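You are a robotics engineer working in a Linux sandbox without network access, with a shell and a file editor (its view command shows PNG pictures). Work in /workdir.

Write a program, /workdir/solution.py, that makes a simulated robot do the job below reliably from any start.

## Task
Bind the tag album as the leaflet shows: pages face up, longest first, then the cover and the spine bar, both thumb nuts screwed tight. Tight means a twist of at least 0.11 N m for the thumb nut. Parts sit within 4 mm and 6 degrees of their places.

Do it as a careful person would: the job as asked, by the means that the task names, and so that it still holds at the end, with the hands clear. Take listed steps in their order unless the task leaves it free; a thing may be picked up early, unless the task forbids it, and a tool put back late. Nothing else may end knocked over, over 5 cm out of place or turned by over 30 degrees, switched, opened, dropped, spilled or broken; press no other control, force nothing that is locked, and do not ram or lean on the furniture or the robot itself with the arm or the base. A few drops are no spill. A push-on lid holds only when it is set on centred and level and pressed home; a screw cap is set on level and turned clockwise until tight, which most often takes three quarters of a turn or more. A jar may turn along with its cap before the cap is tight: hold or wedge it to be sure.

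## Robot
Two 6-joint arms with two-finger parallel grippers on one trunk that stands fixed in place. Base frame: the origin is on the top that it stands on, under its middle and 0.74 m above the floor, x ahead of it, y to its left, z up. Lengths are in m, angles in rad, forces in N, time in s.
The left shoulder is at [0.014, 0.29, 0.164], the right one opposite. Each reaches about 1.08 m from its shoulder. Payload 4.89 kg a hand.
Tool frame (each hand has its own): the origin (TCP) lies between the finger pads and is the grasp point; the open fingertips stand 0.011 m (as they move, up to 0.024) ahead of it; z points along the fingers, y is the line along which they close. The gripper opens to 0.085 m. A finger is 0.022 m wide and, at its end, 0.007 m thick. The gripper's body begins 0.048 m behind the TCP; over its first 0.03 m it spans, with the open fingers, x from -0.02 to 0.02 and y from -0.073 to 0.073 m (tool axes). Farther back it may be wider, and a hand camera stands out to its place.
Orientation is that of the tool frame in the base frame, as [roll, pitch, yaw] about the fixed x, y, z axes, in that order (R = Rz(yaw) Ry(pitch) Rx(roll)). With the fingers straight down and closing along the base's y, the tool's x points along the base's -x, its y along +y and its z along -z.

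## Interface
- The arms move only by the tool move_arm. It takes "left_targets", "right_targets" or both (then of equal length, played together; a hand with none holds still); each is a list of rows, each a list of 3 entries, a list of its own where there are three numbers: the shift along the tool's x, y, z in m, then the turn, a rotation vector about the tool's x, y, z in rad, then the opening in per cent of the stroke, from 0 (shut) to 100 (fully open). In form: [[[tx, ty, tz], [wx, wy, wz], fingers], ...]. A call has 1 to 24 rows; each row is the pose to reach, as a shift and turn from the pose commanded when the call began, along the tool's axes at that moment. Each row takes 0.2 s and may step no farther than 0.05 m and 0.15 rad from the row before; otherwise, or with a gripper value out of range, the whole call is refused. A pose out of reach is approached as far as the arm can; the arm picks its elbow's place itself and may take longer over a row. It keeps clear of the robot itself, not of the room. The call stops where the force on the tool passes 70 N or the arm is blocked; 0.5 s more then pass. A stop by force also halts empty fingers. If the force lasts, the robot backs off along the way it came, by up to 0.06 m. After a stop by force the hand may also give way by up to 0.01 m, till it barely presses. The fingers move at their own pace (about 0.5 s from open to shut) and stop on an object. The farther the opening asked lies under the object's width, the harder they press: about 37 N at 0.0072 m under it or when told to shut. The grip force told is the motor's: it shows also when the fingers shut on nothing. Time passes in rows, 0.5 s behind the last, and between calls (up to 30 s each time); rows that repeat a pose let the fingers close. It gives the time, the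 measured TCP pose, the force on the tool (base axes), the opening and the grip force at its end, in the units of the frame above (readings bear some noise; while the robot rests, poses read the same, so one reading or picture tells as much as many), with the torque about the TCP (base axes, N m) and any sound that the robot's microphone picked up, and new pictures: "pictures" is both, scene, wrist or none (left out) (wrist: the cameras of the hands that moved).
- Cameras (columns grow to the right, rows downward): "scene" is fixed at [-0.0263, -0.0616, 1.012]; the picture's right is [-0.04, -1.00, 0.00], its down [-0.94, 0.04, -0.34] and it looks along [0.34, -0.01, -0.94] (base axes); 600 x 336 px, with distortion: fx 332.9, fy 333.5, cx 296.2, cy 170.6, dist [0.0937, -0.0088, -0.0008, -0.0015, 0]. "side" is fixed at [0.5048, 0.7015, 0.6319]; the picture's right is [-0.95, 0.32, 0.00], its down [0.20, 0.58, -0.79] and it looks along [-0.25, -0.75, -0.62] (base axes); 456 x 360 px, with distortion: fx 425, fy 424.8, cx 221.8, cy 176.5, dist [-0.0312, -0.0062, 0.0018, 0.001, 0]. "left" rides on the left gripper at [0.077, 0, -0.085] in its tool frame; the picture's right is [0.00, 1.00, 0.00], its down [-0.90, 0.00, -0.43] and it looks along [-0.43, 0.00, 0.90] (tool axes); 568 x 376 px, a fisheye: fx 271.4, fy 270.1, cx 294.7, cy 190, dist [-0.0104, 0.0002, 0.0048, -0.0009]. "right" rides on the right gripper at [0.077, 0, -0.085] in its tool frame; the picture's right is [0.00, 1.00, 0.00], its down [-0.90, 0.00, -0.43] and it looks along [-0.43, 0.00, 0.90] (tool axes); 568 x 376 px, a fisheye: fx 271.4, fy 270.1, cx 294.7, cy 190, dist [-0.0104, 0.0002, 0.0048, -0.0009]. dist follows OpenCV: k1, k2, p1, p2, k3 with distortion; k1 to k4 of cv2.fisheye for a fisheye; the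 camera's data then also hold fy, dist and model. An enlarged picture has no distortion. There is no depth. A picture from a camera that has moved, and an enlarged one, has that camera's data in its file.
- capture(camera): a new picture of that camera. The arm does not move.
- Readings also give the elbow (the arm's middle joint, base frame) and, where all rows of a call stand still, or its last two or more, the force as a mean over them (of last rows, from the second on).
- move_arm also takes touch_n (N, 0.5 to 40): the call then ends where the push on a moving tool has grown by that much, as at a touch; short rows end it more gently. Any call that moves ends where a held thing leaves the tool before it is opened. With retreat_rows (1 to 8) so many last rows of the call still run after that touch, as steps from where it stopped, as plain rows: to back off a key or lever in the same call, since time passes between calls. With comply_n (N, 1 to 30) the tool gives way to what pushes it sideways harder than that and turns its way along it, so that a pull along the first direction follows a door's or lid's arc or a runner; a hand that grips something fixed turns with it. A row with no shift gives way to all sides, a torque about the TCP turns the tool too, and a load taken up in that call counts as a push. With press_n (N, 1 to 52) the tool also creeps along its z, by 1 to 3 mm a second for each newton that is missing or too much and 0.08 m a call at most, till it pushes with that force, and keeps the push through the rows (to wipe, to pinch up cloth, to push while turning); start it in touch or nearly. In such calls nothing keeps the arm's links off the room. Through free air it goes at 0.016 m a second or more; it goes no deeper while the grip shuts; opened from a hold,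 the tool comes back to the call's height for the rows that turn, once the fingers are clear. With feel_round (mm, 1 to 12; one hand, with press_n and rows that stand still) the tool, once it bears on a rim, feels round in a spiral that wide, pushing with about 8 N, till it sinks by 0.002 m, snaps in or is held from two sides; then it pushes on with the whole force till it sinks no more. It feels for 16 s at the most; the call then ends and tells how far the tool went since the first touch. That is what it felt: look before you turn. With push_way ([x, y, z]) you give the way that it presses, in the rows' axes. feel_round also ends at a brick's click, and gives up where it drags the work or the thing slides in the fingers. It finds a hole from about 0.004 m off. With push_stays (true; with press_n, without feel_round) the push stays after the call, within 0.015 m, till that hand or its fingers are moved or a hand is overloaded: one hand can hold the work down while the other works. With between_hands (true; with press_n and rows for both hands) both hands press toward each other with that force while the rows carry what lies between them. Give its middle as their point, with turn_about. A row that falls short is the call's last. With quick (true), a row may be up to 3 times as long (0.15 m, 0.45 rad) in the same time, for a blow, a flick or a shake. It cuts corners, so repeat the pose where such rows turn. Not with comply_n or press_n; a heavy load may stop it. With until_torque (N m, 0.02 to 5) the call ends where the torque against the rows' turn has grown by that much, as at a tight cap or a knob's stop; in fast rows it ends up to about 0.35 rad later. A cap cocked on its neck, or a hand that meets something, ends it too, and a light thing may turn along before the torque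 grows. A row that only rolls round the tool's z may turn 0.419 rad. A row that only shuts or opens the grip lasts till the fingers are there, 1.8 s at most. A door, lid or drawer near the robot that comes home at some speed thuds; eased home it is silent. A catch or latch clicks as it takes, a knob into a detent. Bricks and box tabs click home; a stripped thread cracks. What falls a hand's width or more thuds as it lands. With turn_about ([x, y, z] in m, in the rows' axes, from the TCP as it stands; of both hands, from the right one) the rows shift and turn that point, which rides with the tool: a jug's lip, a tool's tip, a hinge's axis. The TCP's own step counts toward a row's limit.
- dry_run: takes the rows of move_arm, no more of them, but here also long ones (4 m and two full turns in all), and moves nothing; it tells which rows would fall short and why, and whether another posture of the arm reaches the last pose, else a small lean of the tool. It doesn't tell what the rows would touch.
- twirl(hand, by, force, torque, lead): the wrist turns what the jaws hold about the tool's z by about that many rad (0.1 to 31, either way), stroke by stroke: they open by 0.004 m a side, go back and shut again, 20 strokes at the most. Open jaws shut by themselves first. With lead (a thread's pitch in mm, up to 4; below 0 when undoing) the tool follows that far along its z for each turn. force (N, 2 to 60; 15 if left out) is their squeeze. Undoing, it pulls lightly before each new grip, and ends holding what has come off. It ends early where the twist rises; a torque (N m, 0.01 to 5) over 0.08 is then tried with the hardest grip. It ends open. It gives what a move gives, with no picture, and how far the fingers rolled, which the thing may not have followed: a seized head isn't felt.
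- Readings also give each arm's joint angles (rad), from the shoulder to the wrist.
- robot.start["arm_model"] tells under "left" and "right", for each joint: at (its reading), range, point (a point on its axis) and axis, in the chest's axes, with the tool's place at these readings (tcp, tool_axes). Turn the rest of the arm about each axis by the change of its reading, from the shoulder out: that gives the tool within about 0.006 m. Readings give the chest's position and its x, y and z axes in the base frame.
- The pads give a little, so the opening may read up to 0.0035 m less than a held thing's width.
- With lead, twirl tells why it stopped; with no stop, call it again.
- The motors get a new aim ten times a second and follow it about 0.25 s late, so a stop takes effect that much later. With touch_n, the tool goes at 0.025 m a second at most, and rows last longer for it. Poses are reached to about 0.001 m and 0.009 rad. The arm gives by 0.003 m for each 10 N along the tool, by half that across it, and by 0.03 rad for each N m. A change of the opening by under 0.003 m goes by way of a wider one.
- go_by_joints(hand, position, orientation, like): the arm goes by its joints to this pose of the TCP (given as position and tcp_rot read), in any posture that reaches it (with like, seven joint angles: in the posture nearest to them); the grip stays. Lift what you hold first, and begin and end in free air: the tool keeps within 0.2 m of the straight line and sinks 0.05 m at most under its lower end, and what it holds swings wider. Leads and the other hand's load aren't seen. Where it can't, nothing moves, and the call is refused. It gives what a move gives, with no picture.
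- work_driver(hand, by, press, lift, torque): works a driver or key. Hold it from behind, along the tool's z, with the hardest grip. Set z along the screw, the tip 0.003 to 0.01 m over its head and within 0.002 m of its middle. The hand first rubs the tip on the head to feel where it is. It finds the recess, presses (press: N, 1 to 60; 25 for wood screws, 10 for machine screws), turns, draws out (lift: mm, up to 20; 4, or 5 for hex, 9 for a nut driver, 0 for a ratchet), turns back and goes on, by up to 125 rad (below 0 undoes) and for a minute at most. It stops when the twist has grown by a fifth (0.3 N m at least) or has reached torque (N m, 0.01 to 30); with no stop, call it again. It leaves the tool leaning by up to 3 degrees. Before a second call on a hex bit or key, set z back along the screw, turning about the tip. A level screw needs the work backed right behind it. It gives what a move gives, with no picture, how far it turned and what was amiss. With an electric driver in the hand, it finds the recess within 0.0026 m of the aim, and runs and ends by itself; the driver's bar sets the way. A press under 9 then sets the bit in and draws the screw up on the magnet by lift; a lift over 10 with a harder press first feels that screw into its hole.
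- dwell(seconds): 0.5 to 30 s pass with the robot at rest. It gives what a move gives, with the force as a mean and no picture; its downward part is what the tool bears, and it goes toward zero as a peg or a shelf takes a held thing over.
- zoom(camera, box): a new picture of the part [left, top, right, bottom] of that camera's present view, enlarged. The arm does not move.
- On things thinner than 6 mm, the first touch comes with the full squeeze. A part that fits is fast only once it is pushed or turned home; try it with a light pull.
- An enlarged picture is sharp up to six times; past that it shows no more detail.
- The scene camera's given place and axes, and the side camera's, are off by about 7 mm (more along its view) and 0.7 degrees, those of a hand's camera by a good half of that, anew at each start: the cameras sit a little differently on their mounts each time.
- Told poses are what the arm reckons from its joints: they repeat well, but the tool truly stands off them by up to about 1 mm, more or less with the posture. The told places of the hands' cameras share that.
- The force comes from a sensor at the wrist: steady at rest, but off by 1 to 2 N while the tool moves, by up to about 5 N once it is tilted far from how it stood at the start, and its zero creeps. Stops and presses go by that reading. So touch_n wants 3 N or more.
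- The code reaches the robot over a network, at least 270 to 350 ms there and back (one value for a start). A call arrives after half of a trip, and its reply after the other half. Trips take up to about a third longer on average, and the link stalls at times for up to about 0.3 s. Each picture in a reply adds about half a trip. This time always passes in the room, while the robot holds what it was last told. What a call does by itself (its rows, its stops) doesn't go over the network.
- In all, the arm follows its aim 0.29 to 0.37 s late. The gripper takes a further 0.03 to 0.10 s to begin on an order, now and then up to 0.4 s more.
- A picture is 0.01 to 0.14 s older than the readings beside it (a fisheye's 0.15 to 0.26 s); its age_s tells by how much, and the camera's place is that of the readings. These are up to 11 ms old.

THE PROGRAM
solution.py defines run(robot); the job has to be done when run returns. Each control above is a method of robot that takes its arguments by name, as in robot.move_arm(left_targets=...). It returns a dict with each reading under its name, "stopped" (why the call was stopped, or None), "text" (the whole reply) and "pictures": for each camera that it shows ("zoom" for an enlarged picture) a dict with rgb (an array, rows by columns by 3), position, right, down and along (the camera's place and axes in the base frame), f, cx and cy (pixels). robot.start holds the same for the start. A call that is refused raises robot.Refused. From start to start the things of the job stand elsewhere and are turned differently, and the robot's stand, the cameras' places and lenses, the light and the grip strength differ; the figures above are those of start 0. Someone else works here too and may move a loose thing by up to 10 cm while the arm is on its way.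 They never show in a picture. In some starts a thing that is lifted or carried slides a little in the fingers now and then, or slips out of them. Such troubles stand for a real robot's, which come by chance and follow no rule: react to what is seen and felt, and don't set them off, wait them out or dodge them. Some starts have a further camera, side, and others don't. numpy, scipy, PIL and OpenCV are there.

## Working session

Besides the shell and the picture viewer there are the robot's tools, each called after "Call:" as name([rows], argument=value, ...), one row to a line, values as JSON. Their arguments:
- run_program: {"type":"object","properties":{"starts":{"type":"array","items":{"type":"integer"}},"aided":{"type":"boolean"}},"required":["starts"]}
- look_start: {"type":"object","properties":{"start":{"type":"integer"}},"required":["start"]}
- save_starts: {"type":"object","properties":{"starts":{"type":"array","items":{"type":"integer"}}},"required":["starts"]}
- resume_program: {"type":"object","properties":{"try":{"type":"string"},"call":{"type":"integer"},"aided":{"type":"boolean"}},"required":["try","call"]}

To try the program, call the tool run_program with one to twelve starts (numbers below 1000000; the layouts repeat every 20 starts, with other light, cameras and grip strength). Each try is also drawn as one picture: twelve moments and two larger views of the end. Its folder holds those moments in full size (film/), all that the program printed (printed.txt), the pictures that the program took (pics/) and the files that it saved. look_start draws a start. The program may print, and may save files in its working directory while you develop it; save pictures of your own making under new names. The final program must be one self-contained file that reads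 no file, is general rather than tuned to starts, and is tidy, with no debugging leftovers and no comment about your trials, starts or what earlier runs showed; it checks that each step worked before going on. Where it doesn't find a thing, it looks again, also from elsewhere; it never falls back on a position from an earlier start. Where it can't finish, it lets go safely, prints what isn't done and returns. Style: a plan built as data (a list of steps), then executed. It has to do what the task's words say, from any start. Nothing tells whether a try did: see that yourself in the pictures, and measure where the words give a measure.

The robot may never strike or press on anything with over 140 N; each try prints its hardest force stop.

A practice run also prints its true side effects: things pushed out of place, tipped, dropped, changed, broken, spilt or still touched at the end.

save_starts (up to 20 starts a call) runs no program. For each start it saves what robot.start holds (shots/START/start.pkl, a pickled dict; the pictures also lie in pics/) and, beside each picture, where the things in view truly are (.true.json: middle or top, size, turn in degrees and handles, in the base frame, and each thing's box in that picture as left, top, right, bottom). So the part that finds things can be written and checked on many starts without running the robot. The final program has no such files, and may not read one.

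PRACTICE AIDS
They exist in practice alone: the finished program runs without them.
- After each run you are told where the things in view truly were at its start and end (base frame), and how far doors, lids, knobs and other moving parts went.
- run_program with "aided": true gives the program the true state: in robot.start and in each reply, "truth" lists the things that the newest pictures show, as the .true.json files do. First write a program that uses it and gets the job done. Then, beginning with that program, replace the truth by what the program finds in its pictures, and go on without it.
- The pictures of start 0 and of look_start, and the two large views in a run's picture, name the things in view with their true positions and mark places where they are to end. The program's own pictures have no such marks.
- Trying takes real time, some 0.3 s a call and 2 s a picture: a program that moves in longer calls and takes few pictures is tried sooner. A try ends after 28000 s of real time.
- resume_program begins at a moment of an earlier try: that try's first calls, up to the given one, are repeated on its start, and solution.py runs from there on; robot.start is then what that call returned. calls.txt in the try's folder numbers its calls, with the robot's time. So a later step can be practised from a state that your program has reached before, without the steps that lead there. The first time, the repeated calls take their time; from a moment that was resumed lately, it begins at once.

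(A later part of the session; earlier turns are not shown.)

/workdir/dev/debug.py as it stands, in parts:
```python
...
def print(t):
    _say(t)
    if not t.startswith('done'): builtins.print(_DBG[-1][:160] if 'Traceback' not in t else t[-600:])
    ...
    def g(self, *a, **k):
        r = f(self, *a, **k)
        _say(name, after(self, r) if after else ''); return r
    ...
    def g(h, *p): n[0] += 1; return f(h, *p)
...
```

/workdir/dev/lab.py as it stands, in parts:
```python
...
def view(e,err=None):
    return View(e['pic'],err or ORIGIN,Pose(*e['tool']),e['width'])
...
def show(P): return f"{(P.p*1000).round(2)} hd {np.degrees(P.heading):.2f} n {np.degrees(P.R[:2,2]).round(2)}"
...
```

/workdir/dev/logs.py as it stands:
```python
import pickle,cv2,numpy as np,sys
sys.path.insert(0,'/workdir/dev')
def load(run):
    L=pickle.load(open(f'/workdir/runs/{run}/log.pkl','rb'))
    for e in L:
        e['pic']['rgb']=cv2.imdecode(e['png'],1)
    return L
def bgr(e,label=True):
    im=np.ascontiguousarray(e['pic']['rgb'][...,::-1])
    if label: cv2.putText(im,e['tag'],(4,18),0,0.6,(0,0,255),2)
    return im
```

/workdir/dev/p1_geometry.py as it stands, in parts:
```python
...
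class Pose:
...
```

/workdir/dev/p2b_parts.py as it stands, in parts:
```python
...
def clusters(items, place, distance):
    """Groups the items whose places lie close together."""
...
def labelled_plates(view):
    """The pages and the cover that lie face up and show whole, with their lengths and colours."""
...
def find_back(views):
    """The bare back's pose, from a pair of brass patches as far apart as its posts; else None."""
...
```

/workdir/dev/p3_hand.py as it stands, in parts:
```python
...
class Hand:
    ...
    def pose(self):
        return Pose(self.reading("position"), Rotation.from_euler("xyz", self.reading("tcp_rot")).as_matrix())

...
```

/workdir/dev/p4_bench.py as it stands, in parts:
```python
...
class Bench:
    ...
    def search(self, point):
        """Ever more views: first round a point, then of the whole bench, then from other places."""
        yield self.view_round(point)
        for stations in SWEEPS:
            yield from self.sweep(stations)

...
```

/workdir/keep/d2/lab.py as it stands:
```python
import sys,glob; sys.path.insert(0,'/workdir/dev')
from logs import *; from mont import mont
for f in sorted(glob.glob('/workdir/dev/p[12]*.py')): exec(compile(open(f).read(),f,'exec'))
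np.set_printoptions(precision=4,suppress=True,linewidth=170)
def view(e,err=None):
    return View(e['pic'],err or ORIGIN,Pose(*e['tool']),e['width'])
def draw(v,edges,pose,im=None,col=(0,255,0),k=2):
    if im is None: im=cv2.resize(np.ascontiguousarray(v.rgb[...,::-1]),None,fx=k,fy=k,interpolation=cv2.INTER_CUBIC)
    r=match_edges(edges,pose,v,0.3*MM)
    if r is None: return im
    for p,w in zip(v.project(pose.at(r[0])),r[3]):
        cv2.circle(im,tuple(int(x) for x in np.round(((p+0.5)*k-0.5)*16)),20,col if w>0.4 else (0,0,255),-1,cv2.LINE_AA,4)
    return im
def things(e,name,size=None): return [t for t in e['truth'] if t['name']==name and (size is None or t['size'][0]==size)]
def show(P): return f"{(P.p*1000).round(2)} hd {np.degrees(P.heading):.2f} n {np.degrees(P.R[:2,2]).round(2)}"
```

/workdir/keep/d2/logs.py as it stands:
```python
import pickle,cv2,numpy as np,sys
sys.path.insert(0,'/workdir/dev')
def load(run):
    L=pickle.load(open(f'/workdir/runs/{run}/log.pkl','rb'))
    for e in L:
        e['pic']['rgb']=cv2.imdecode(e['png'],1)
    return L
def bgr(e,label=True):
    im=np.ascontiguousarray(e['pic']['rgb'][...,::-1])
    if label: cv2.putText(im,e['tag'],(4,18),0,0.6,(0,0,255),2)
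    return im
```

```bash
cd /workdir; echo == 55; sed -n 1,45p runs/025_start55/dbg.txt | cut -c1-200; echo == 56; grep -n "done: put the cover" runs/025_start56/dbg.txt; awk '/done: put the cover/{f=1} f{print} /done: put the spine/{exit}' runs/025_start56/dbg.txt | cut -c1-190; grep -E "calib " runs/025_start56/dbg.txt
```

```text
== 55
[11s #6] done: make room for one hand to work
[38s #28] calib 6 [1.29 2.13 3.83] [-0.25 -0.04  0.31] misfit 0.05
[38s #28] done: calibrate the right hand's camera
[47s #32] pic7 the bar None sup 0.69 
[51s #35] pic8 the bar [198.1 142.6  26.5] hd 1.2 tilt 6.3 sup 0.84 err [ 2.9 -2.5  5.5] true yaw 0.0 tilt 0
[88s #62] trouble (find the parts): not all parts are to be found
[101s #65] pic18 the bar None sup 0.68 
[105s #68] pic19 the bar [197.4 143.5  24.6] hd -179.1 tilt 6.0 sup 0.85 err [ 2.2 -1.6  3.6] true yaw 0.0 tilt 0
[141s #95] trouble (find the parts): not all parts are to be found
[157s #98] pic29 the bar None sup 0.68 
[161s #101] pic30 the bar [197.5 143.3  25.2] hd 1.0 tilt 6.0 sup 0.84 err [ 2.3 -1.8  4.2] true yaw 0.0 tilt 0
[197s #128] trouble (find the parts): not all parts are to be found
[212s #131] pic40 the bar None sup 0.69 
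[216s #134] pic41 the bar [196.8 143.7  23.9] hd 0.7 tilt 6.3 sup 0.84 err [ 1.5 -1.4  2.9] true yaw 0.0 tilt 0
[225s #140] note_nuts [[130.0, 177.0, 7.0], [95.0, 106.0, 7.0]]
[225s #140] done: find the parts
[234s #146] view_album back [274.6 167.3  13. ] hd 89.8 tilt 0.0 sup 0.96
[234s #146] done: measure the back with the right hand
[243s #149] change_hands left
[272s #171] calib 6 [-1.33 -0.4  -4.17] [-0.26 -0.5   0.6 ] misfit 0.10
[272s #171] done: calibrate the left hand's camera
[281s #177] view_album back [275.5 167.6  14.9] hd 89.7 tilt 0.0 sup 0.78
[281s #177] done: measure the back with the left hand
[285s #180] pic57 the 160 mm page [205.3 -52.9  22.3] hd 89.7 tilt 0.1 sup 0.95 err [-0.1 -0.9  1.3] true yaw -90.0 tilt 0
[293s #185] grip tcp [ 205.1 -121.2   31.3] hd 89.8 tilt 179.9 w 0.056 F 33.8 held [68.3 -0.1  8.9] hd 0.1 tilt 179.9
[298s #187] carry tcp [275.9  98.7  79.4] hd 89.8 tilt 180.0
[298s #188] pic58 the 160 mm page [275.9 166.8  69.9] hd 89.5 tilt 0.1 sup 0.90 err [ 0.3 -0.2  0.8] true yaw -90.0 tilt 0
[304s #190] STOP move_arm stopped in row 11 (left hand): TOUCH l [0.2764 0.0995 0.0339] w 0.056
[306s #191] let_go tcp [276.4  99.5  34. ] hd 89.8 tilt 179.9 held [68.1 -0.3  9.5] hd 0.2 tilt 179.9
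[309s #194] view_album back [276.1 167.7  14.9] hd 89.6 tilt 0.0 sup 0.78
[309s #194] pic59 the 160 mm page [276.4 168.   18.7] hd 89.5 tilt 0.2 sup 0.90 err [ 0.8 -0.1  0.9] true yaw -90.0 tilt 0
[309s #194] done: put page 1 on the posts
[323s #199] view_album back [275.1 167.3  13. ] hd 89.7 tilt 0.0 sup 0.89
[323s #199] change_hands right
[327s #202] pic61 the 149 mm page [304.6 372.4  20.1] hd 89.8 tilt 0.1 sup 0.96 err [-0.7 -0.2 -1. ] true yaw -90.0 tilt 0
[335s #207] grip tcp [303.9 309.3  28.9] hd 89.7 tilt 179.6 w 0.056 F 34.7 held [63.1  0.4  9.1] hd -0.0 tilt 179.7
[340s #209] carry tcp [275.  104.2  77.7] hd 89.7 tilt 179.6
[340s #210] pic62 the 149 mm page [275.1 167.2  69.1] hd 89.4 tilt 1.6 sup 0.89 err [-0.7 -0.4 -1. ] true yaw -90.0 tilt 2
[346s #212] STOP move_arm stopped in row 10 (right hand): TOUCH  [0.2748 0.104  0.0374] w 0.056
[347s #213] let_go tcp [274.7 104.1  37.4] hd 90.2 tilt 178.6 held [63.  -0.2  8.9] hd 0.4 tilt 178.6
[350s #216] view_album back [275.2 167.5  13. ] hd 89.7 tilt 0.0 sup 0.93
[350s #216] pic63 the 149 mm page [275.4 168.1  20.8] hd 89.6 tilt 0.3 sup 0.91 err [-1.  -0.5 -1.1] true yaw -90.0 tilt 0
[350s #216] done: put page 2 on the posts
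[355s #219] pic64 the 140 mm page [404.8 -62.9  20. ] hd 89.8 tilt 0.1 sup 0.94 err [-0.5 -0.7 -0.9] true yaw -90.0 tilt 0
[363s #224] grip tcp [ 404.6 -120.7   28.9] hd 89.6 tilt 179.8 w 0.056 F 33.9 held [57.8 -0.3  8.7] hd -0.2 tilt 179.9
== 56
79:[320s #208] done: put the cover on
[320s #208] done: put the cover on
[325s #211] pic46 the bar [244.4 145.8  20.3] hd 180.0 tilt 1.4 sup 0.96 err [-0.7  0.8 -0.7] true yaw 0.0 tilt 0
[333s #216] grip tcp [244.4 145.9  28.9] hd 179.8 tilt 178.7 w 0.0559 F 19.8 held [-0.2 -0.1  8.6] hd -0.2 tilt 179.7
[338s #218] carry tcp [324.5 169.5  78. ] hd 89.9 tilt 179.8
[338s #219] pic47 the bar None sup 0.77 
[343s #221] STOP move_arm stopped in row 4 (right hand): TOUCH l [0.3256 0.1689 0.0622] w 0.0559
[344s #223] pic48 the bar [324.8 167.8  59.5] hd 89.8 tilt 0.6 sup 0.87 err [-1.2 -0.2 -1.5] true yaw -90.0 tilt 1
[348s #225] STOP move_arm stopped in row 4 (right hand): TOUCH l [0.3259 0.169  0.062 ] w 0.0559
[350s #227] pic49 the bar [324.4 167.3  60.8] hd 89.4 tilt 3.4 sup 0.87 err [-0.6  0.2 -1.2] true yaw -91.0 tilt 2
[354s #229] STOP move_arm stopped in row 4 (right hand): TOUCH l [0.3254 0.1702 0.0644] w 0.0559
[356s #231] pic50 the bar [325.4 169.2  61.3] hd 90.2 tilt 0.5 sup 0.84 err [-0.6 -0.8 -0.7] true yaw -90.0 tilt 1
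[360s #233] STOP move_arm stopped in row 4 (right hand): TOUCH l [0.3249 0.1692 0.0626] w 0.0559
[361s #235] pic51 the bar [322.7 167.8  60. ] hd 89.8 tilt 0.7 sup 0.87 err [-1.3 -0.2 -1. ] true yaw -90.0 tilt 2
[365s #237] STOP move_arm stopped in row 4 (right hand): TOUCH l [0.3266 0.1695 0.0647] w 0.0559
[367s #239] pic52 the bar [325.6 168.5  61.3] hd 89.4 tilt 0.8 sup 0.86 err [-0.4 -0.5 -1.7] true yaw -91.0 tilt 1
[371s #241] STOP move_arm stopped in row 3 (right hand): TOUCH l [0.3261 0.1674 0.0657] w 0.0559
[372s #243] pic53 the bar [324.6 166.7  60.7] hd 89.5 tilt 3.1 sup 0.87 err [-0.4  0.5 -1.3] true yaw -91.0 tilt 1
[376s #245] STOP move_arm stopped in row 4 (right hand): TOUCH l [0.3254 0.1705 0.0646] w 0.0559
[378s #246] trouble (put the spine bar on): the bar does not go over the posts
[389s #250] carry tcp [244.7 146.7  69. ] hd -0.3 tilt 177.9
[392s #251] STOP move_arm stopped in row 13 (right hand): TOUCH  [0.2449 0.1468 0.0293] w 0.0559
[394s #252] let_go tcp [244.9 146.8  29.2] hd -0.3 tilt 177.9 held [ 0.1 -0.6  7.4] hd -0.1 tilt 177.9
[395s #253] put_plate_back 
[408s #259] view_album back [325.  169.6  13.7] hd 89.8 tilt 0.0 sup 0.88
[413s #262] pic55 the bar [243.3 148.   20.5] hd -0.6 tilt 1.5 sup 0.95 err [-0.7  1.  -0.5] true yaw 179.0 tilt 0
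[421s #267] grip tcp [243.9 148.2  29.4] hd 179.4 tilt 178.3 w 0.0559 F 19.1 held [ 0.3 -0.2  8.9] hd 180.0 tilt 179.6
[426s #269] carry tcp [324.9 169.1  78.1] hd 90.1 tilt 179.5
[426s #270] pic56 the bar None sup 0.73 
[431s #272] STOP move_arm stopped in row 4 (right hand): TOUCH l [0.3266 0.1692 0.0616] w 0.0559
[432s #274] pic57 the bar [324.3 168.1  60. ] hd 90.2 tilt 0.3 sup 0.87 err [-0.7 -0.9 -1. ] true yaw 90.0 tilt 1
[437s #276] STOP move_arm stopped in row 4 (right hand): TOUCH l [0.3259 0.1683 0.0627] w 0.0559
[438s #278] pic58 the bar [324.2 167.9  61.2] hd 90.7 tilt 1.2 sup 0.79 err [-0.8 -0.1 -0.8] true yaw 90.0 tilt 1
[442s #280] STOP move_arm stopped in row 4 (right hand): TOUCH l [0.3268 0.1695 0.0622] w 0.0559
[444s #282] pic59 the bar [324.1 168.7  60.6] hd -90.0 tilt 0.8 sup 0.88 err [-0.9 -0.3 -1.4] true yaw 90.0 tilt 1
[448s #284] STOP move_arm stopped in row 4 (right hand): TOUCH l [0.3251 0.1691 0.0627] w 0.0559
[450s #286] pic60 the bar [324.  168.5  60.1] hd 90.1 tilt 0.4 sup 0.87 err [-1.1 -0.5 -0.9] true yaw 90.0 tilt 1
[454s #288] STOP move_arm stopped in row 4 (right hand): TOUCH l [0.3266 0.1689 0.0646] w 0.0559
[455s #290] pic61 the bar [325.4 168.2  61. ] hd 89.6 tilt 0.8 sup 0.87 err [-0.7  0.2 -1. ] true yaw 90.0 tilt 1
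[459s #292] STOP move_arm stopped in row 4 (right hand): TOUCH l [0.3263 0.1677 0.0646] w 0.0559
[461s #294] pic62 the bar [324.9 166.5  60.7] hd 90.0 tilt 2.7 sup 0.86 err [-1.1  0.4 -1.3] true yaw 90.0 tilt 1
[465s #296] STOP move_arm stopped in row 3 (right hand): TOUCH l [0.3259 0.1706 0.0655] w 0.0559
[466s #297] trouble (put the spine bar on): the bar does not go over the posts
[477s #301] carry tcp [244.1 146.2  69.1] hd 0.1 tilt 177.2
[481s #302] STOP move_arm stopped in row 13 (right hand): TOUCH  [0.2444 0.1461 0.0299] w 0.0559
[482s #303] let_go tcp [244.4 146.1  29.9] hd 0.0 tilt 177.2 held [ 0.4 -0.7  7.9] hd 0.0 tilt 177.2
[484s #304] put_plate_back 
[497s #310] view_album back [324.9 168.8  13.7] hd 89.7 tilt 0.0 sup 0.79
[502s #313] pic64 the bar [243.1 147.8  20.6] hd 0.0 tilt 1.3 sup 0.96 err [-0.9  0.8 -0.4] true yaw 0.0 tilt 0
[510s #318] grip tcp [244.  147.7  29.6] hd -179.7 tilt 178.7 w 0.0559 F 19.7 held [0.7 0.1 9.1] hd -179.7 tilt 179.5
[515s #320] carry tcp [325.1 167.9  78.3] hd 90.2 tilt 179.8
[515s #321] pic65 the bar [324.1 168.   69.1] hd 89.7 tilt 1.5 sup 0.88 err [-0.8 -0.  -0.9] true yaw -90.0 tilt 2
[520s #323] STOP move_arm stopped in row 4 (right hand): TOUCH l [0.3259 0.1677 0.0616] w 0.0559
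[521s #324] let_go tcp [326.  167.5  61.3] hd 89.9 tilt 178.1 held [ 1.5 -0.9  8. ] hd 0.3 tilt 178.2
[524s #327] view_album back [325.  169.1  13.7] hd 89.7 tilt 0.0 sup 0.92
[524s #327] pic66 the bar [324.6 168.8  44.5] hd 90.0 tilt 3.8 sup 0.87 err [-0.3  0.7 -1.5] true yaw -90.0 tilt 0
[530s #329] STOP move_arm stopped in row 12 (right hand): TOUCH  [0.3249 0.1688 0.0701] w 0.0052
[532s #330] feel_top 0.0701
[536s #332] STOP move_arm stopped in row 12 (right hand): TOUCH  [0.3248 0.1445 0.0661] w 0.0052
[538s #333] feel_top 0.0661
[538s #333] done: put the spine bar on
[40s #29] calib 6 [ 3.97 -3.89  3.58] [-0.44  0.26 -0.04] misfit 0.05
[112s #78] calib 6 [ 2.09  0.47 -3.55] [-0.13 -0.19 -0.05] misfit 0.09
```

```bash
cd /workdir && awk '/done: screw the first/{f=1} f{print} /wrench/{if(f)exit}' runs/025_start34/dbg.txt | cut -c1-190; for s in 34 42 45 47 49 52 55 56 57 60 63 66; do echo "$s: bar looks $(awk '/done: put the cover/{f=1} f{print} /done: put the spine/{exit}' runs/025_start$s/dbg.txt | grep -c 'the bar') settle $(grep -c settle runs/025_start$s/dbg.txt) feel $(grep -c feel_for runs/025_start$s/dbg.txt) sounds $(grep -c SOUND runs/025_start$s/dbg.txt) wrench $(grep wrench runs/025_start$s/dbg.txt | awk '{printf "%s ",$4}') F $(grep wrench runs/025_start$s/dbg.txt | tail -1 | awk '{print $NF}')"; done
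```

```text
[604s #294] done: screw the first nut tight
[607s #296] view_album back [326.2 168.8  13.6] hd 90.1 tilt 0.0 sup 0.91
[607s #297] pic62 nut None sup 0.30 
[607s #297] check_post None
[611s #301] pic64 nut [209.4 130.4  13.4] hd 0.0 tilt 0.6 sup 0.76 err [ 1.4 -0.6 -1.6] true yaw -175.0 tilt 0
[616s #305] pic65 nut [209.3 130.5  13.8] hd -0.0 tilt 0.7 sup 0.75 err [ 1.3 -0.5 -1.2] true yaw -175.0 tilt 0
[623s #309] trouble (screw the second nut tight): the fingers have not caught the part
[630s #314] view_album back [326.4 168.8  13.6] hd 90.1 tilt 0.0 sup 0.90
[632s #316] view_album back [326.4 168.8  13.6] hd 90.1 tilt 0.0 sup 0.90
[632s #317] pic68 nut None sup 0.30 
[632s #317] check_post None
[636s #321] pic70 nut [260.9  77.   13.9] hd 0.2 tilt 1.0 sup 0.91 err [ 0.9 -1.  -1.1] true yaw -170.0 tilt 0
[640s #325] pic71 nut [260.6  77.4  14.6] hd 0.2 tilt 0.6 sup 0.79 err [ 0.6 -0.6 -0.4] true yaw -170.0 tilt 0
[648s #329] grip tcp [260.3  77.5  34.9] hd 75.3 tilt 180.0 w 0.0177 F 32.3 held [ 0.   0.3 20.3] hd 75.0 tilt 179.4
[652s #332] carry tcp [307.6 169.2  92.5] hd 90.0 tilt 179.8
[652s #333] pic72 nut [309.1 169.2  72.6] hd 15.0 tilt 1.5 sup 0.79 err [ 1.1  0.2 -0.4] true yaw -155.0 tilt 1
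[657s #335] STOP move_arm stopped in row 6 (right hand): TOUCH l [0.3069 0.1688 0.0772] w 0.0177
[658s #336] let_go tcp [306.9 168.8  77.2] hd 90.0 tilt 179.8 held [ 0.   1.5 19.9] hd 75.0 tilt 178.7
[661s #339] view_album back [326.4 168.8  13.6] hd 90.1 tilt 0.0 sup 0.79
[661s #340] pic74 nut [308.3 168.7  57.2] hd 90.1 tilt 0.7 sup 0.93 err [ 1.3 -0.3 -0.8] true yaw -156.0 tilt 0
[661s #340] check_post [308.3 168.7  57.2] hd 90.1 tilt 0.7
[661s #341] pic75 nut [308.3 168.7  57.3] hd 90.1 tilt 0.7 sup 0.93 err [ 1.3 -0.3 -0.7] true yaw -156.0 tilt 0
[728s #344] twirl None rolled 15.882 strokes 6 tcp [307.5 168.5  75. ] hd 79.9 tilt 179.4
[728s #345] pic76 nut [309.1 168.7  55.6] hd 90.1 tilt 1.2 sup 0.78 err [ 1.1 -0.3  0.6] true yaw 13.0 tilt 0
[790s #347] twirl None rolled 15.882 strokes 6 tcp [307.1 169.   73.4] hd 80.4 tilt 179.4
[790s #348] pic77 nut [308.5 168.5  53.3] hd 90.1 tilt 1.2 sup 0.76 err [ 1.5 -0.5  0.3] true yaw -175.0 tilt 0
[817s #367] wrench 0.040 readings [-0.05, -0.04, -0.06, -0.01, -0.02, -0.03, -0.01, -0.01, -0.01, -0.01, -0.03, -0.02, 0.0, 0.0, -0.01, -0.03] F 44.2
34: bar looks 3 settle 0 feel 0 sounds 0 wrench 0.007 0.197 0.040 0.183 0.183  F 43.6
42: bar looks 3 settle 0 feel 0 sounds 0 wrench 0.033 0.197 0.043 0.183 0.180  F 31.7
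45: bar looks 3 settle 0 feel 0 sounds 0 wrench 0.167 0.180 0.180  F 28.5
47: bar looks 4 settle 1 feel 1 sounds 0 wrench 0.033 0.173 0.037 0.187 0.203  F 32.1
49: bar looks 4 settle 0 feel 0 sounds 0 wrench 0.020 0.217 0.013 0.207 0.183  F 32.6
52: bar looks 3 settle 0 feel 0 sounds 0 wrench 0.180 0.183 0.170  F 34.0
55: bar looks 6 settle 2 feel 2 sounds 0 wrench 0.020 0.250 0.183 0.280  F 43.6
56: bar looks 21 settle 0 feel 1 sounds 0 wrench 0.033 0.163 0.020 0.193 0.177  F 32.6
57: bar looks 3 settle 0 feel 0 sounds 0 wrench 0.040 0.157 0.167 0.153  F 24.4
60: bar looks 5 settle 0 feel 0 sounds 0 wrench 0.030 0.200 0.037 0.223 0.167  F 40.0
63: bar looks 3 settle 0 feel 1 sounds 0 wrench 0.027 0.220 0.030 0.187 0.203  F 35.4
66: bar looks 4 settle 0 feel 0 sounds 0 wrench 0.167 0.043 0.230 0.193  F 38.2
```

```bash
cd /workdir && cat > /tmp/t13.py <<'E'
exec(open('dev/lab.py').read())
L=load('025_start55')
for a,b in ((7,18),(18,29),(40,44)):
    V=[view(e,Pose(*e['err'])) for e in L[a:b]]; seen=[]
    for i,v in enumerate(V):
        ps=labelled_plates(v); seen+=ps
        print(a+i,[(p.kind[0],round(p.length*1000),(p.pose.p[:2]*1000).round().tolist(),p.colour.round(2).tolist()) for p in ps])
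    print([(g[0].kind,len(g),round(1000*np.median([p.length for p in g]))) for g in clusters(seen,lambda p:p.colour,0.2)])
    p=find_back(V[:4]); print('back',p and show(p))
E
python3 /tmp/t13.py | cut -c1-330
python3 - <<'E'
import re,glob
import numpy as np
res={}
for f in sorted(glob.glob('/workdir/runs/02[25]_start*/dbg.txt')):
    L=open(f).read().split('\n'); back=None
    for i,l in enumerate(L):
        m=re.search(r'view_album back \[(.*?)\]',l)
        if m: back=float(m.group(1).split()[2])
        if 'TOUCH' in l and re.search(r'pic\d+ the (\d+ mm page|cover|bar)',L[i-1]):
            z=float(re.search(r'\[([^\[\]]*)\] w',l).group(1).split()[2])*1000
            kind=re.search(r'the (\d+ mm page|cover|bar)',L[i-1]).group(1); kind='page' if 'page' in kind else kind
            res.setdefault((kind,'let_go' in L[i+1]),[]).append(round(z-back,1))
for k,v in res.items(): print(k,len(v),sorted(v)[-40:])
E
```

```text
7 [('p', 140, [404.0, -63.0], [-0.28999999165534973, 0.36000001430511475, -0.07999999821186066]), ('p', 120, [304.0, -72.0], [0.3799999952316284, -0.009999999776482582, -0.3700000047683716]), ('p', 161, [204.0, -52.0], [-0.029999999329447746, -0.23999999463558197, 0.27000001072883606])]
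8 [('p', 120, [304.0, -73.0], [0.5400000214576721, -0.07000000029802322, -0.4699999988079071]), ('c', 100, [390.0, 132.0], [-0.029999999329447746, -0.019999999552965164, 0.05000000074505806]), ('p', 139, [405.0, -65.0], [-0.2800000011920929, 0.3700000047683716, -0.09000000357627869])]
9 [('c', 100, [389.0, 133.0], [-0.029999999329447746, -0.019999999552965164, 0.05999999865889549]), ('p', 120, [303.0, -73.0], [0.5199999809265137, -0.05999999865889549, -0.46000000834465027]), ('p', 138, [404.0, -66.0], [-0.27000001072883606, 0.36000001430511475, -0.09000000357627869]), ('p', 109, [406.0, 353.0], [0.20999999344
10 [('p', 149, [304.0, 373.0], [-0.4300000071525574, -0.09000000357627869, 0.5299999713897705]), ('p', 130, [203.0, 363.0], [0.25, 0.1899999976158142, -0.4399999976158142]), ('p', 109, [405.0, 352.0], [0.20999999344348907, -0.23000000417232513, 0.009999999776482582]), ('c', 101, [388.0, 133.0], [-0.029999999329447746, -0.0199999
11 [('p', 149, [304.0, 372.0], [-0.4300000071525574, -0.10000000149011612, 0.5299999713897705]), ('p', 130, [203.0, 362.0], [0.3199999928474426, 0.20999999344348907, -0.5299999713897705]), ('p', 110, [407.0, 350.0], [0.2199999988079071, -0.23000000417232513, 0.009999999776482582]), ('c', 100, [387.0, 135.0], [-0.0299999993294477
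12 [('p', 149, [304.0, 372.0], [-0.4399999976158142, -0.09000000357627869, 0.5299999713897705]), ('p', 130, [204.0, 363.0], [0.20999999344348907, 0.20999999344348907, -0.41999998688697815]), ('p', 110, [405.0, 352.0], [0.17000000178813934, -0.20000000298023224, 0.03999999910593033])]
13 [('c', 99, [388.0, 133.0], [-0.03999999910593033, -0.019999999552965164, 0.05999999865889549]), ('p', 120, [303.0, -73.0], [0.5400000214576721, -0.07000000029802322, -0.4699999988079071]), ('p', 160, [203.0, -55.0], [-0.07999999821186066, -0.3100000023841858, 0.38999998569488525])]
14 [('p', 119, [304.0, -73.0], [0.550000011920929, -0.07000000029802322, -0.4699999988079071]), ('c', 100, [390.0, 132.0], [-0.029999999329447746, -0.019999999552965164, 0.05999999865889549]), ('p', 139, [405.0, -64.0], [-0.2800000011920929, 0.3799999952316284, -0.09000000357627869]), ('p', 160, [202.0, -54.0], [-0.0099999997764
15 [('p', 120, [302.0, -76.0], [0.5099999904632568, -0.05000000074505806, -0.46000000834465027]), ('p', 140, [403.0, -63.0], [-0.2800000011920929, 0.3700000047683716, -0.09000000357627869]), ('c', 100, [390.0, 132.0], [-0.029999999329447746, -0.019999999552965164, 0.05999999865889549])]
16 [('p', 120, [303.0, -73.0], [0.5199999809265137, -0.05999999865889549, -0.4699999988079071]), ('p', 140, [404.0, -63.0], [-0.28999999165534973, 0.3799999952316284, -0.07999999821186066]), ('p', 160, [203.0, -52.0], [-0.07000000029802322, -0.3100000023841858, 0.3799999952316284])]
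17 []
[('page', 6, 139), ('page', 5, 120), ('page', 4, 160), ('page', 2, 119), ('cover', 7, 100), ('page', 4, 109), ('page', 3, 149), ('page', 3, 130)]
back [274.27 167.97  13.23] hd 89.67 n [ 0.04 -0.02]
18 [('p', 120, [304.0, -72.0], [0.3700000047683716, -0.0, -0.3700000047683716]), ('p', 140, [404.0, -63.0], [-0.28999999165534973, 0.36000001430511475, -0.07999999821186066]), ('p', 161, [204.0, -52.0], [-0.019999999552965164, -0.23999999463558197, 0.27000001072883606])]
19 [('p', 120, [304.0, -73.0], [0.5400000214576721, -0.07000000029802322, -0.46000000834465027]), ('c', 100, [390.0, 132.0], [-0.029999999329447746, -0.019999999552965164, 0.05999999865889549]), ('p', 139, [405.0, -65.0], [-0.2800000011920929, 0.3700000047683716, -0.09000000357627869])]
20 [('c', 99, [389.0, 133.0], [-0.03999999910593033, -0.019999999552965164, 0.05999999865889549]), ('p', 120, [303.0, -72.0], [0.5299999713897705, -0.05999999865889549, -0.46000000834465027]), ('p', 139, [404.0, -67.0], [-0.27000001072883606, 0.36000001430511475, -0.09000000357627869]), ('p', 109, [406.0, 353.0], [0.209999993443
21 [('p', 150, [304.0, 372.0], [-0.4300000071525574, -0.10000000149011612, 0.5299999713897705]), ('p', 130, [203.0, 363.0], [0.20999999344348907, 0.20999999344348907, -0.41999998688697815]), ('p', 110, [405.0, 352.0], [0.20999999344348907, -0.23000000417232513, 0.009999999776482582]), ('c', 100, [388.0, 133.0], [-0.0299999993294
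22 [('p', 149, [304.0, 372.0], [-0.4300000071525574, -0.10000000149011612, 0.5299999713897705]), ('p', 129, [203.0, 361.0], [0.3199999928474426, 0.20999999344348907, -0.5199999809265137]), ('p', 110, [406.0, 350.0], [0.2199999988079071, -0.23000000417232513, 0.009999999776482582]), ('c', 100, [387.0, 133.0], [-0.0199999995529651
23 [('c', 100, [388.0, 134.0], [-0.029999999329447746, -0.019999999552965164, 0.05000000074505806]), ('p', 150, [304.0, 372.0], [-0.4399999976158142, -0.09000000357627869, 0.5299999713897705]), ('p', 131, [204.0, 363.0], [0.2199999988079071, 0.20999999344348907, -0.4300000071525574]), ('p', 110, [405.0, 352.0], [0.18999999761581
24 [('c', 100, [388.0, 133.0], [-0.03999999910593033, -0.019999999552965164, 0.05999999865889549]), ('p', 120, [303.0, -73.0], [0.5400000214576721, -0.07000000029802322, -0.46000000834465027]), ('p', 159, [202.0, -55.0], [-0.07999999821186066, -0.3100000023841858, 0.38999998569488525])]
25 [('p', 120, [304.0, -73.0], [0.5400000214576721, -0.07000000029802322, -0.4699999988079071]), ('c', 100, [390.0, 132.0], [-0.029999999329447746, -0.019999999552965164, 0.05999999865889549]), ('p', 139, [405.0, -64.0], [-0.28999999165534973, 0.3799999952316284, -0.09000000357627869]), ('p', 159, [202.0, -54.0], [-0.05000000074
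26 [('p', 140, [403.0, -63.0], [-0.2800000011920929, 0.3700000047683716, -0.09000000357627869]), ('p', 120, [302.0, -76.0], [0.49000000953674316, -0.029999999329447746, -0.44999998807907104]), ('c', 99, [390.0, 133.0], [-0.03999999910593033, -0.019999999552965164, 0.05999999865889549])]
27 [('p', 120, [303.0, -72.0], [0.5199999809265137, -0.05999999865889549, -0.46000000834465027]), ('p', 140, [404.0, -63.0], [-0.28999999165534973, 0.3700000047683716, -0.07999999821186066]), ('p', 159, [202.0, -52.0], [-0.07000000029802322, -0.3100000023841858, 0.3799999952316284])]
28 []
[('page', 4, 120), ('page', 6, 139), ('page', 4, 159), ('page', 3, 120), ('cover', 8, 100), ('page', 4, 110), ('page', 3, 150), ('page', 3, 130)]
back [274.4  168.09  13.17] hd 89.66 n [ 0.03 -0.  ]
40 [('p', 140, [405.0, -63.0], [-0.28999999165534973, 0.36000001430511475, -0.07999999821186066]), ('p', 120, [304.0, -72.0], [0.38999998569488525, -0.019999999552965164, -0.3799999952316284]), ('p', 160, [204.0, -52.0], [-0.03999999910593033, -0.25, 0.28999999165534973])]
41 [('p', 120, [304.0, -73.0], [0.5400000214576721, -0.07000000029802322, -0.4699999988079071]), ('c', 100, [390.0, 132.0], [-0.029999999329447746, -0.019999999552965164, 0.05999999865889549]), ('p', 140, [405.0, -65.0], [-0.2800000011920929, 0.3700000047683716, -0.09000000357627869])]
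42 [('c', 100, [389.0, 133.0], [-0.029999999329447746, -0.019999999552965164, 0.05999999865889549]), ('p', 121, [303.0, -73.0], [0.5199999809265137, -0.05999999865889549, -0.46000000834465027]), ('p', 138, [404.0, -66.0], [-0.27000001072883606, 0.3499999940395355, -0.09000000357627869]), ('p', 110, [406.0, 353.0], [0.20999999344
43 [('p', 149, [304.0, 372.0], [-0.4300000071525574, -0.10000000149011612, 0.5299999713897705]), ('p', 130, [203.0, 362.0], [0.20999999344348907, 0.20999999344348907, -0.41999998688697815]), ('p', 110, [405.0, 351.0], [0.20999999344348907, -0.23000000417232513, 0.009999999776482582]), ('c', 100, [388.0, 133.0], [-0.0299999993294
[('page', 3, 140), ('page', 3, 120), ('page', 1, 160), ('cover', 3, 100), ('page', 2, 110), ('page', 1, 149), ('page', 1, 130)]
back [274.16 168.    13.24] hd 89.71 n [0.05 0.01]
('page', True) 121 [36.3, 36.4, 36.4, 36.9, 37.4, 37.5, 37.9, 38.4, 38.9, 39.0, 39.2, 39.4, 39.4, 39.5, 39.6, 39.6, 39.8, 39.8, 39.8, 40.0, 40.0, 40.0, 40.0, 40.2, 40.4, 40.5, 40.6, 40.8, 41.1, 41.2, 41.7, 42.2, 42.4, 42.5, 42.5, 42.6, 42.9, 42.9, 43.0, 43.7]
('page', False) 4 [49.4, 51.3, 51.5, 55.8]
('cover', True) 21 [42.6, 42.7, 43.1, 43.2, 43.2, 43.3, 43.4, 43.4, 43.6, 43.7, 43.7, 44.0, 44.0, 44.1, 44.6, 44.6, 44.7, 44.8, 45.0, 45.1, 45.8]
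('bar', True) 20 [46.2, 46.4, 46.5, 46.7, 47.0, 47.0, 47.3, 47.3, 47.4, 47.5, 47.5, 47.6, 47.7, 47.8, 47.8, 47.8, 47.8, 47.9, 47.9, 47.9]
('bar', False) 44 [48.2, 48.3, 48.3, 48.5, 48.5, 48.5, 48.6, 48.9, 49.0, 49.0, 50.7, 50.9, 50.9, 50.9, 51.0, 51.8, 52.0, 55.6, 55.9, 55.9, 56.1, 56.2, 56.2, 56.3, 56.4, 56.4, 56.4, 56.6, 56.6, 56.6, 56.6, 56.7, 56.8, 56.9, 57.0, 57.5, 57.5, 58.0, 58.8, 58.9]
```

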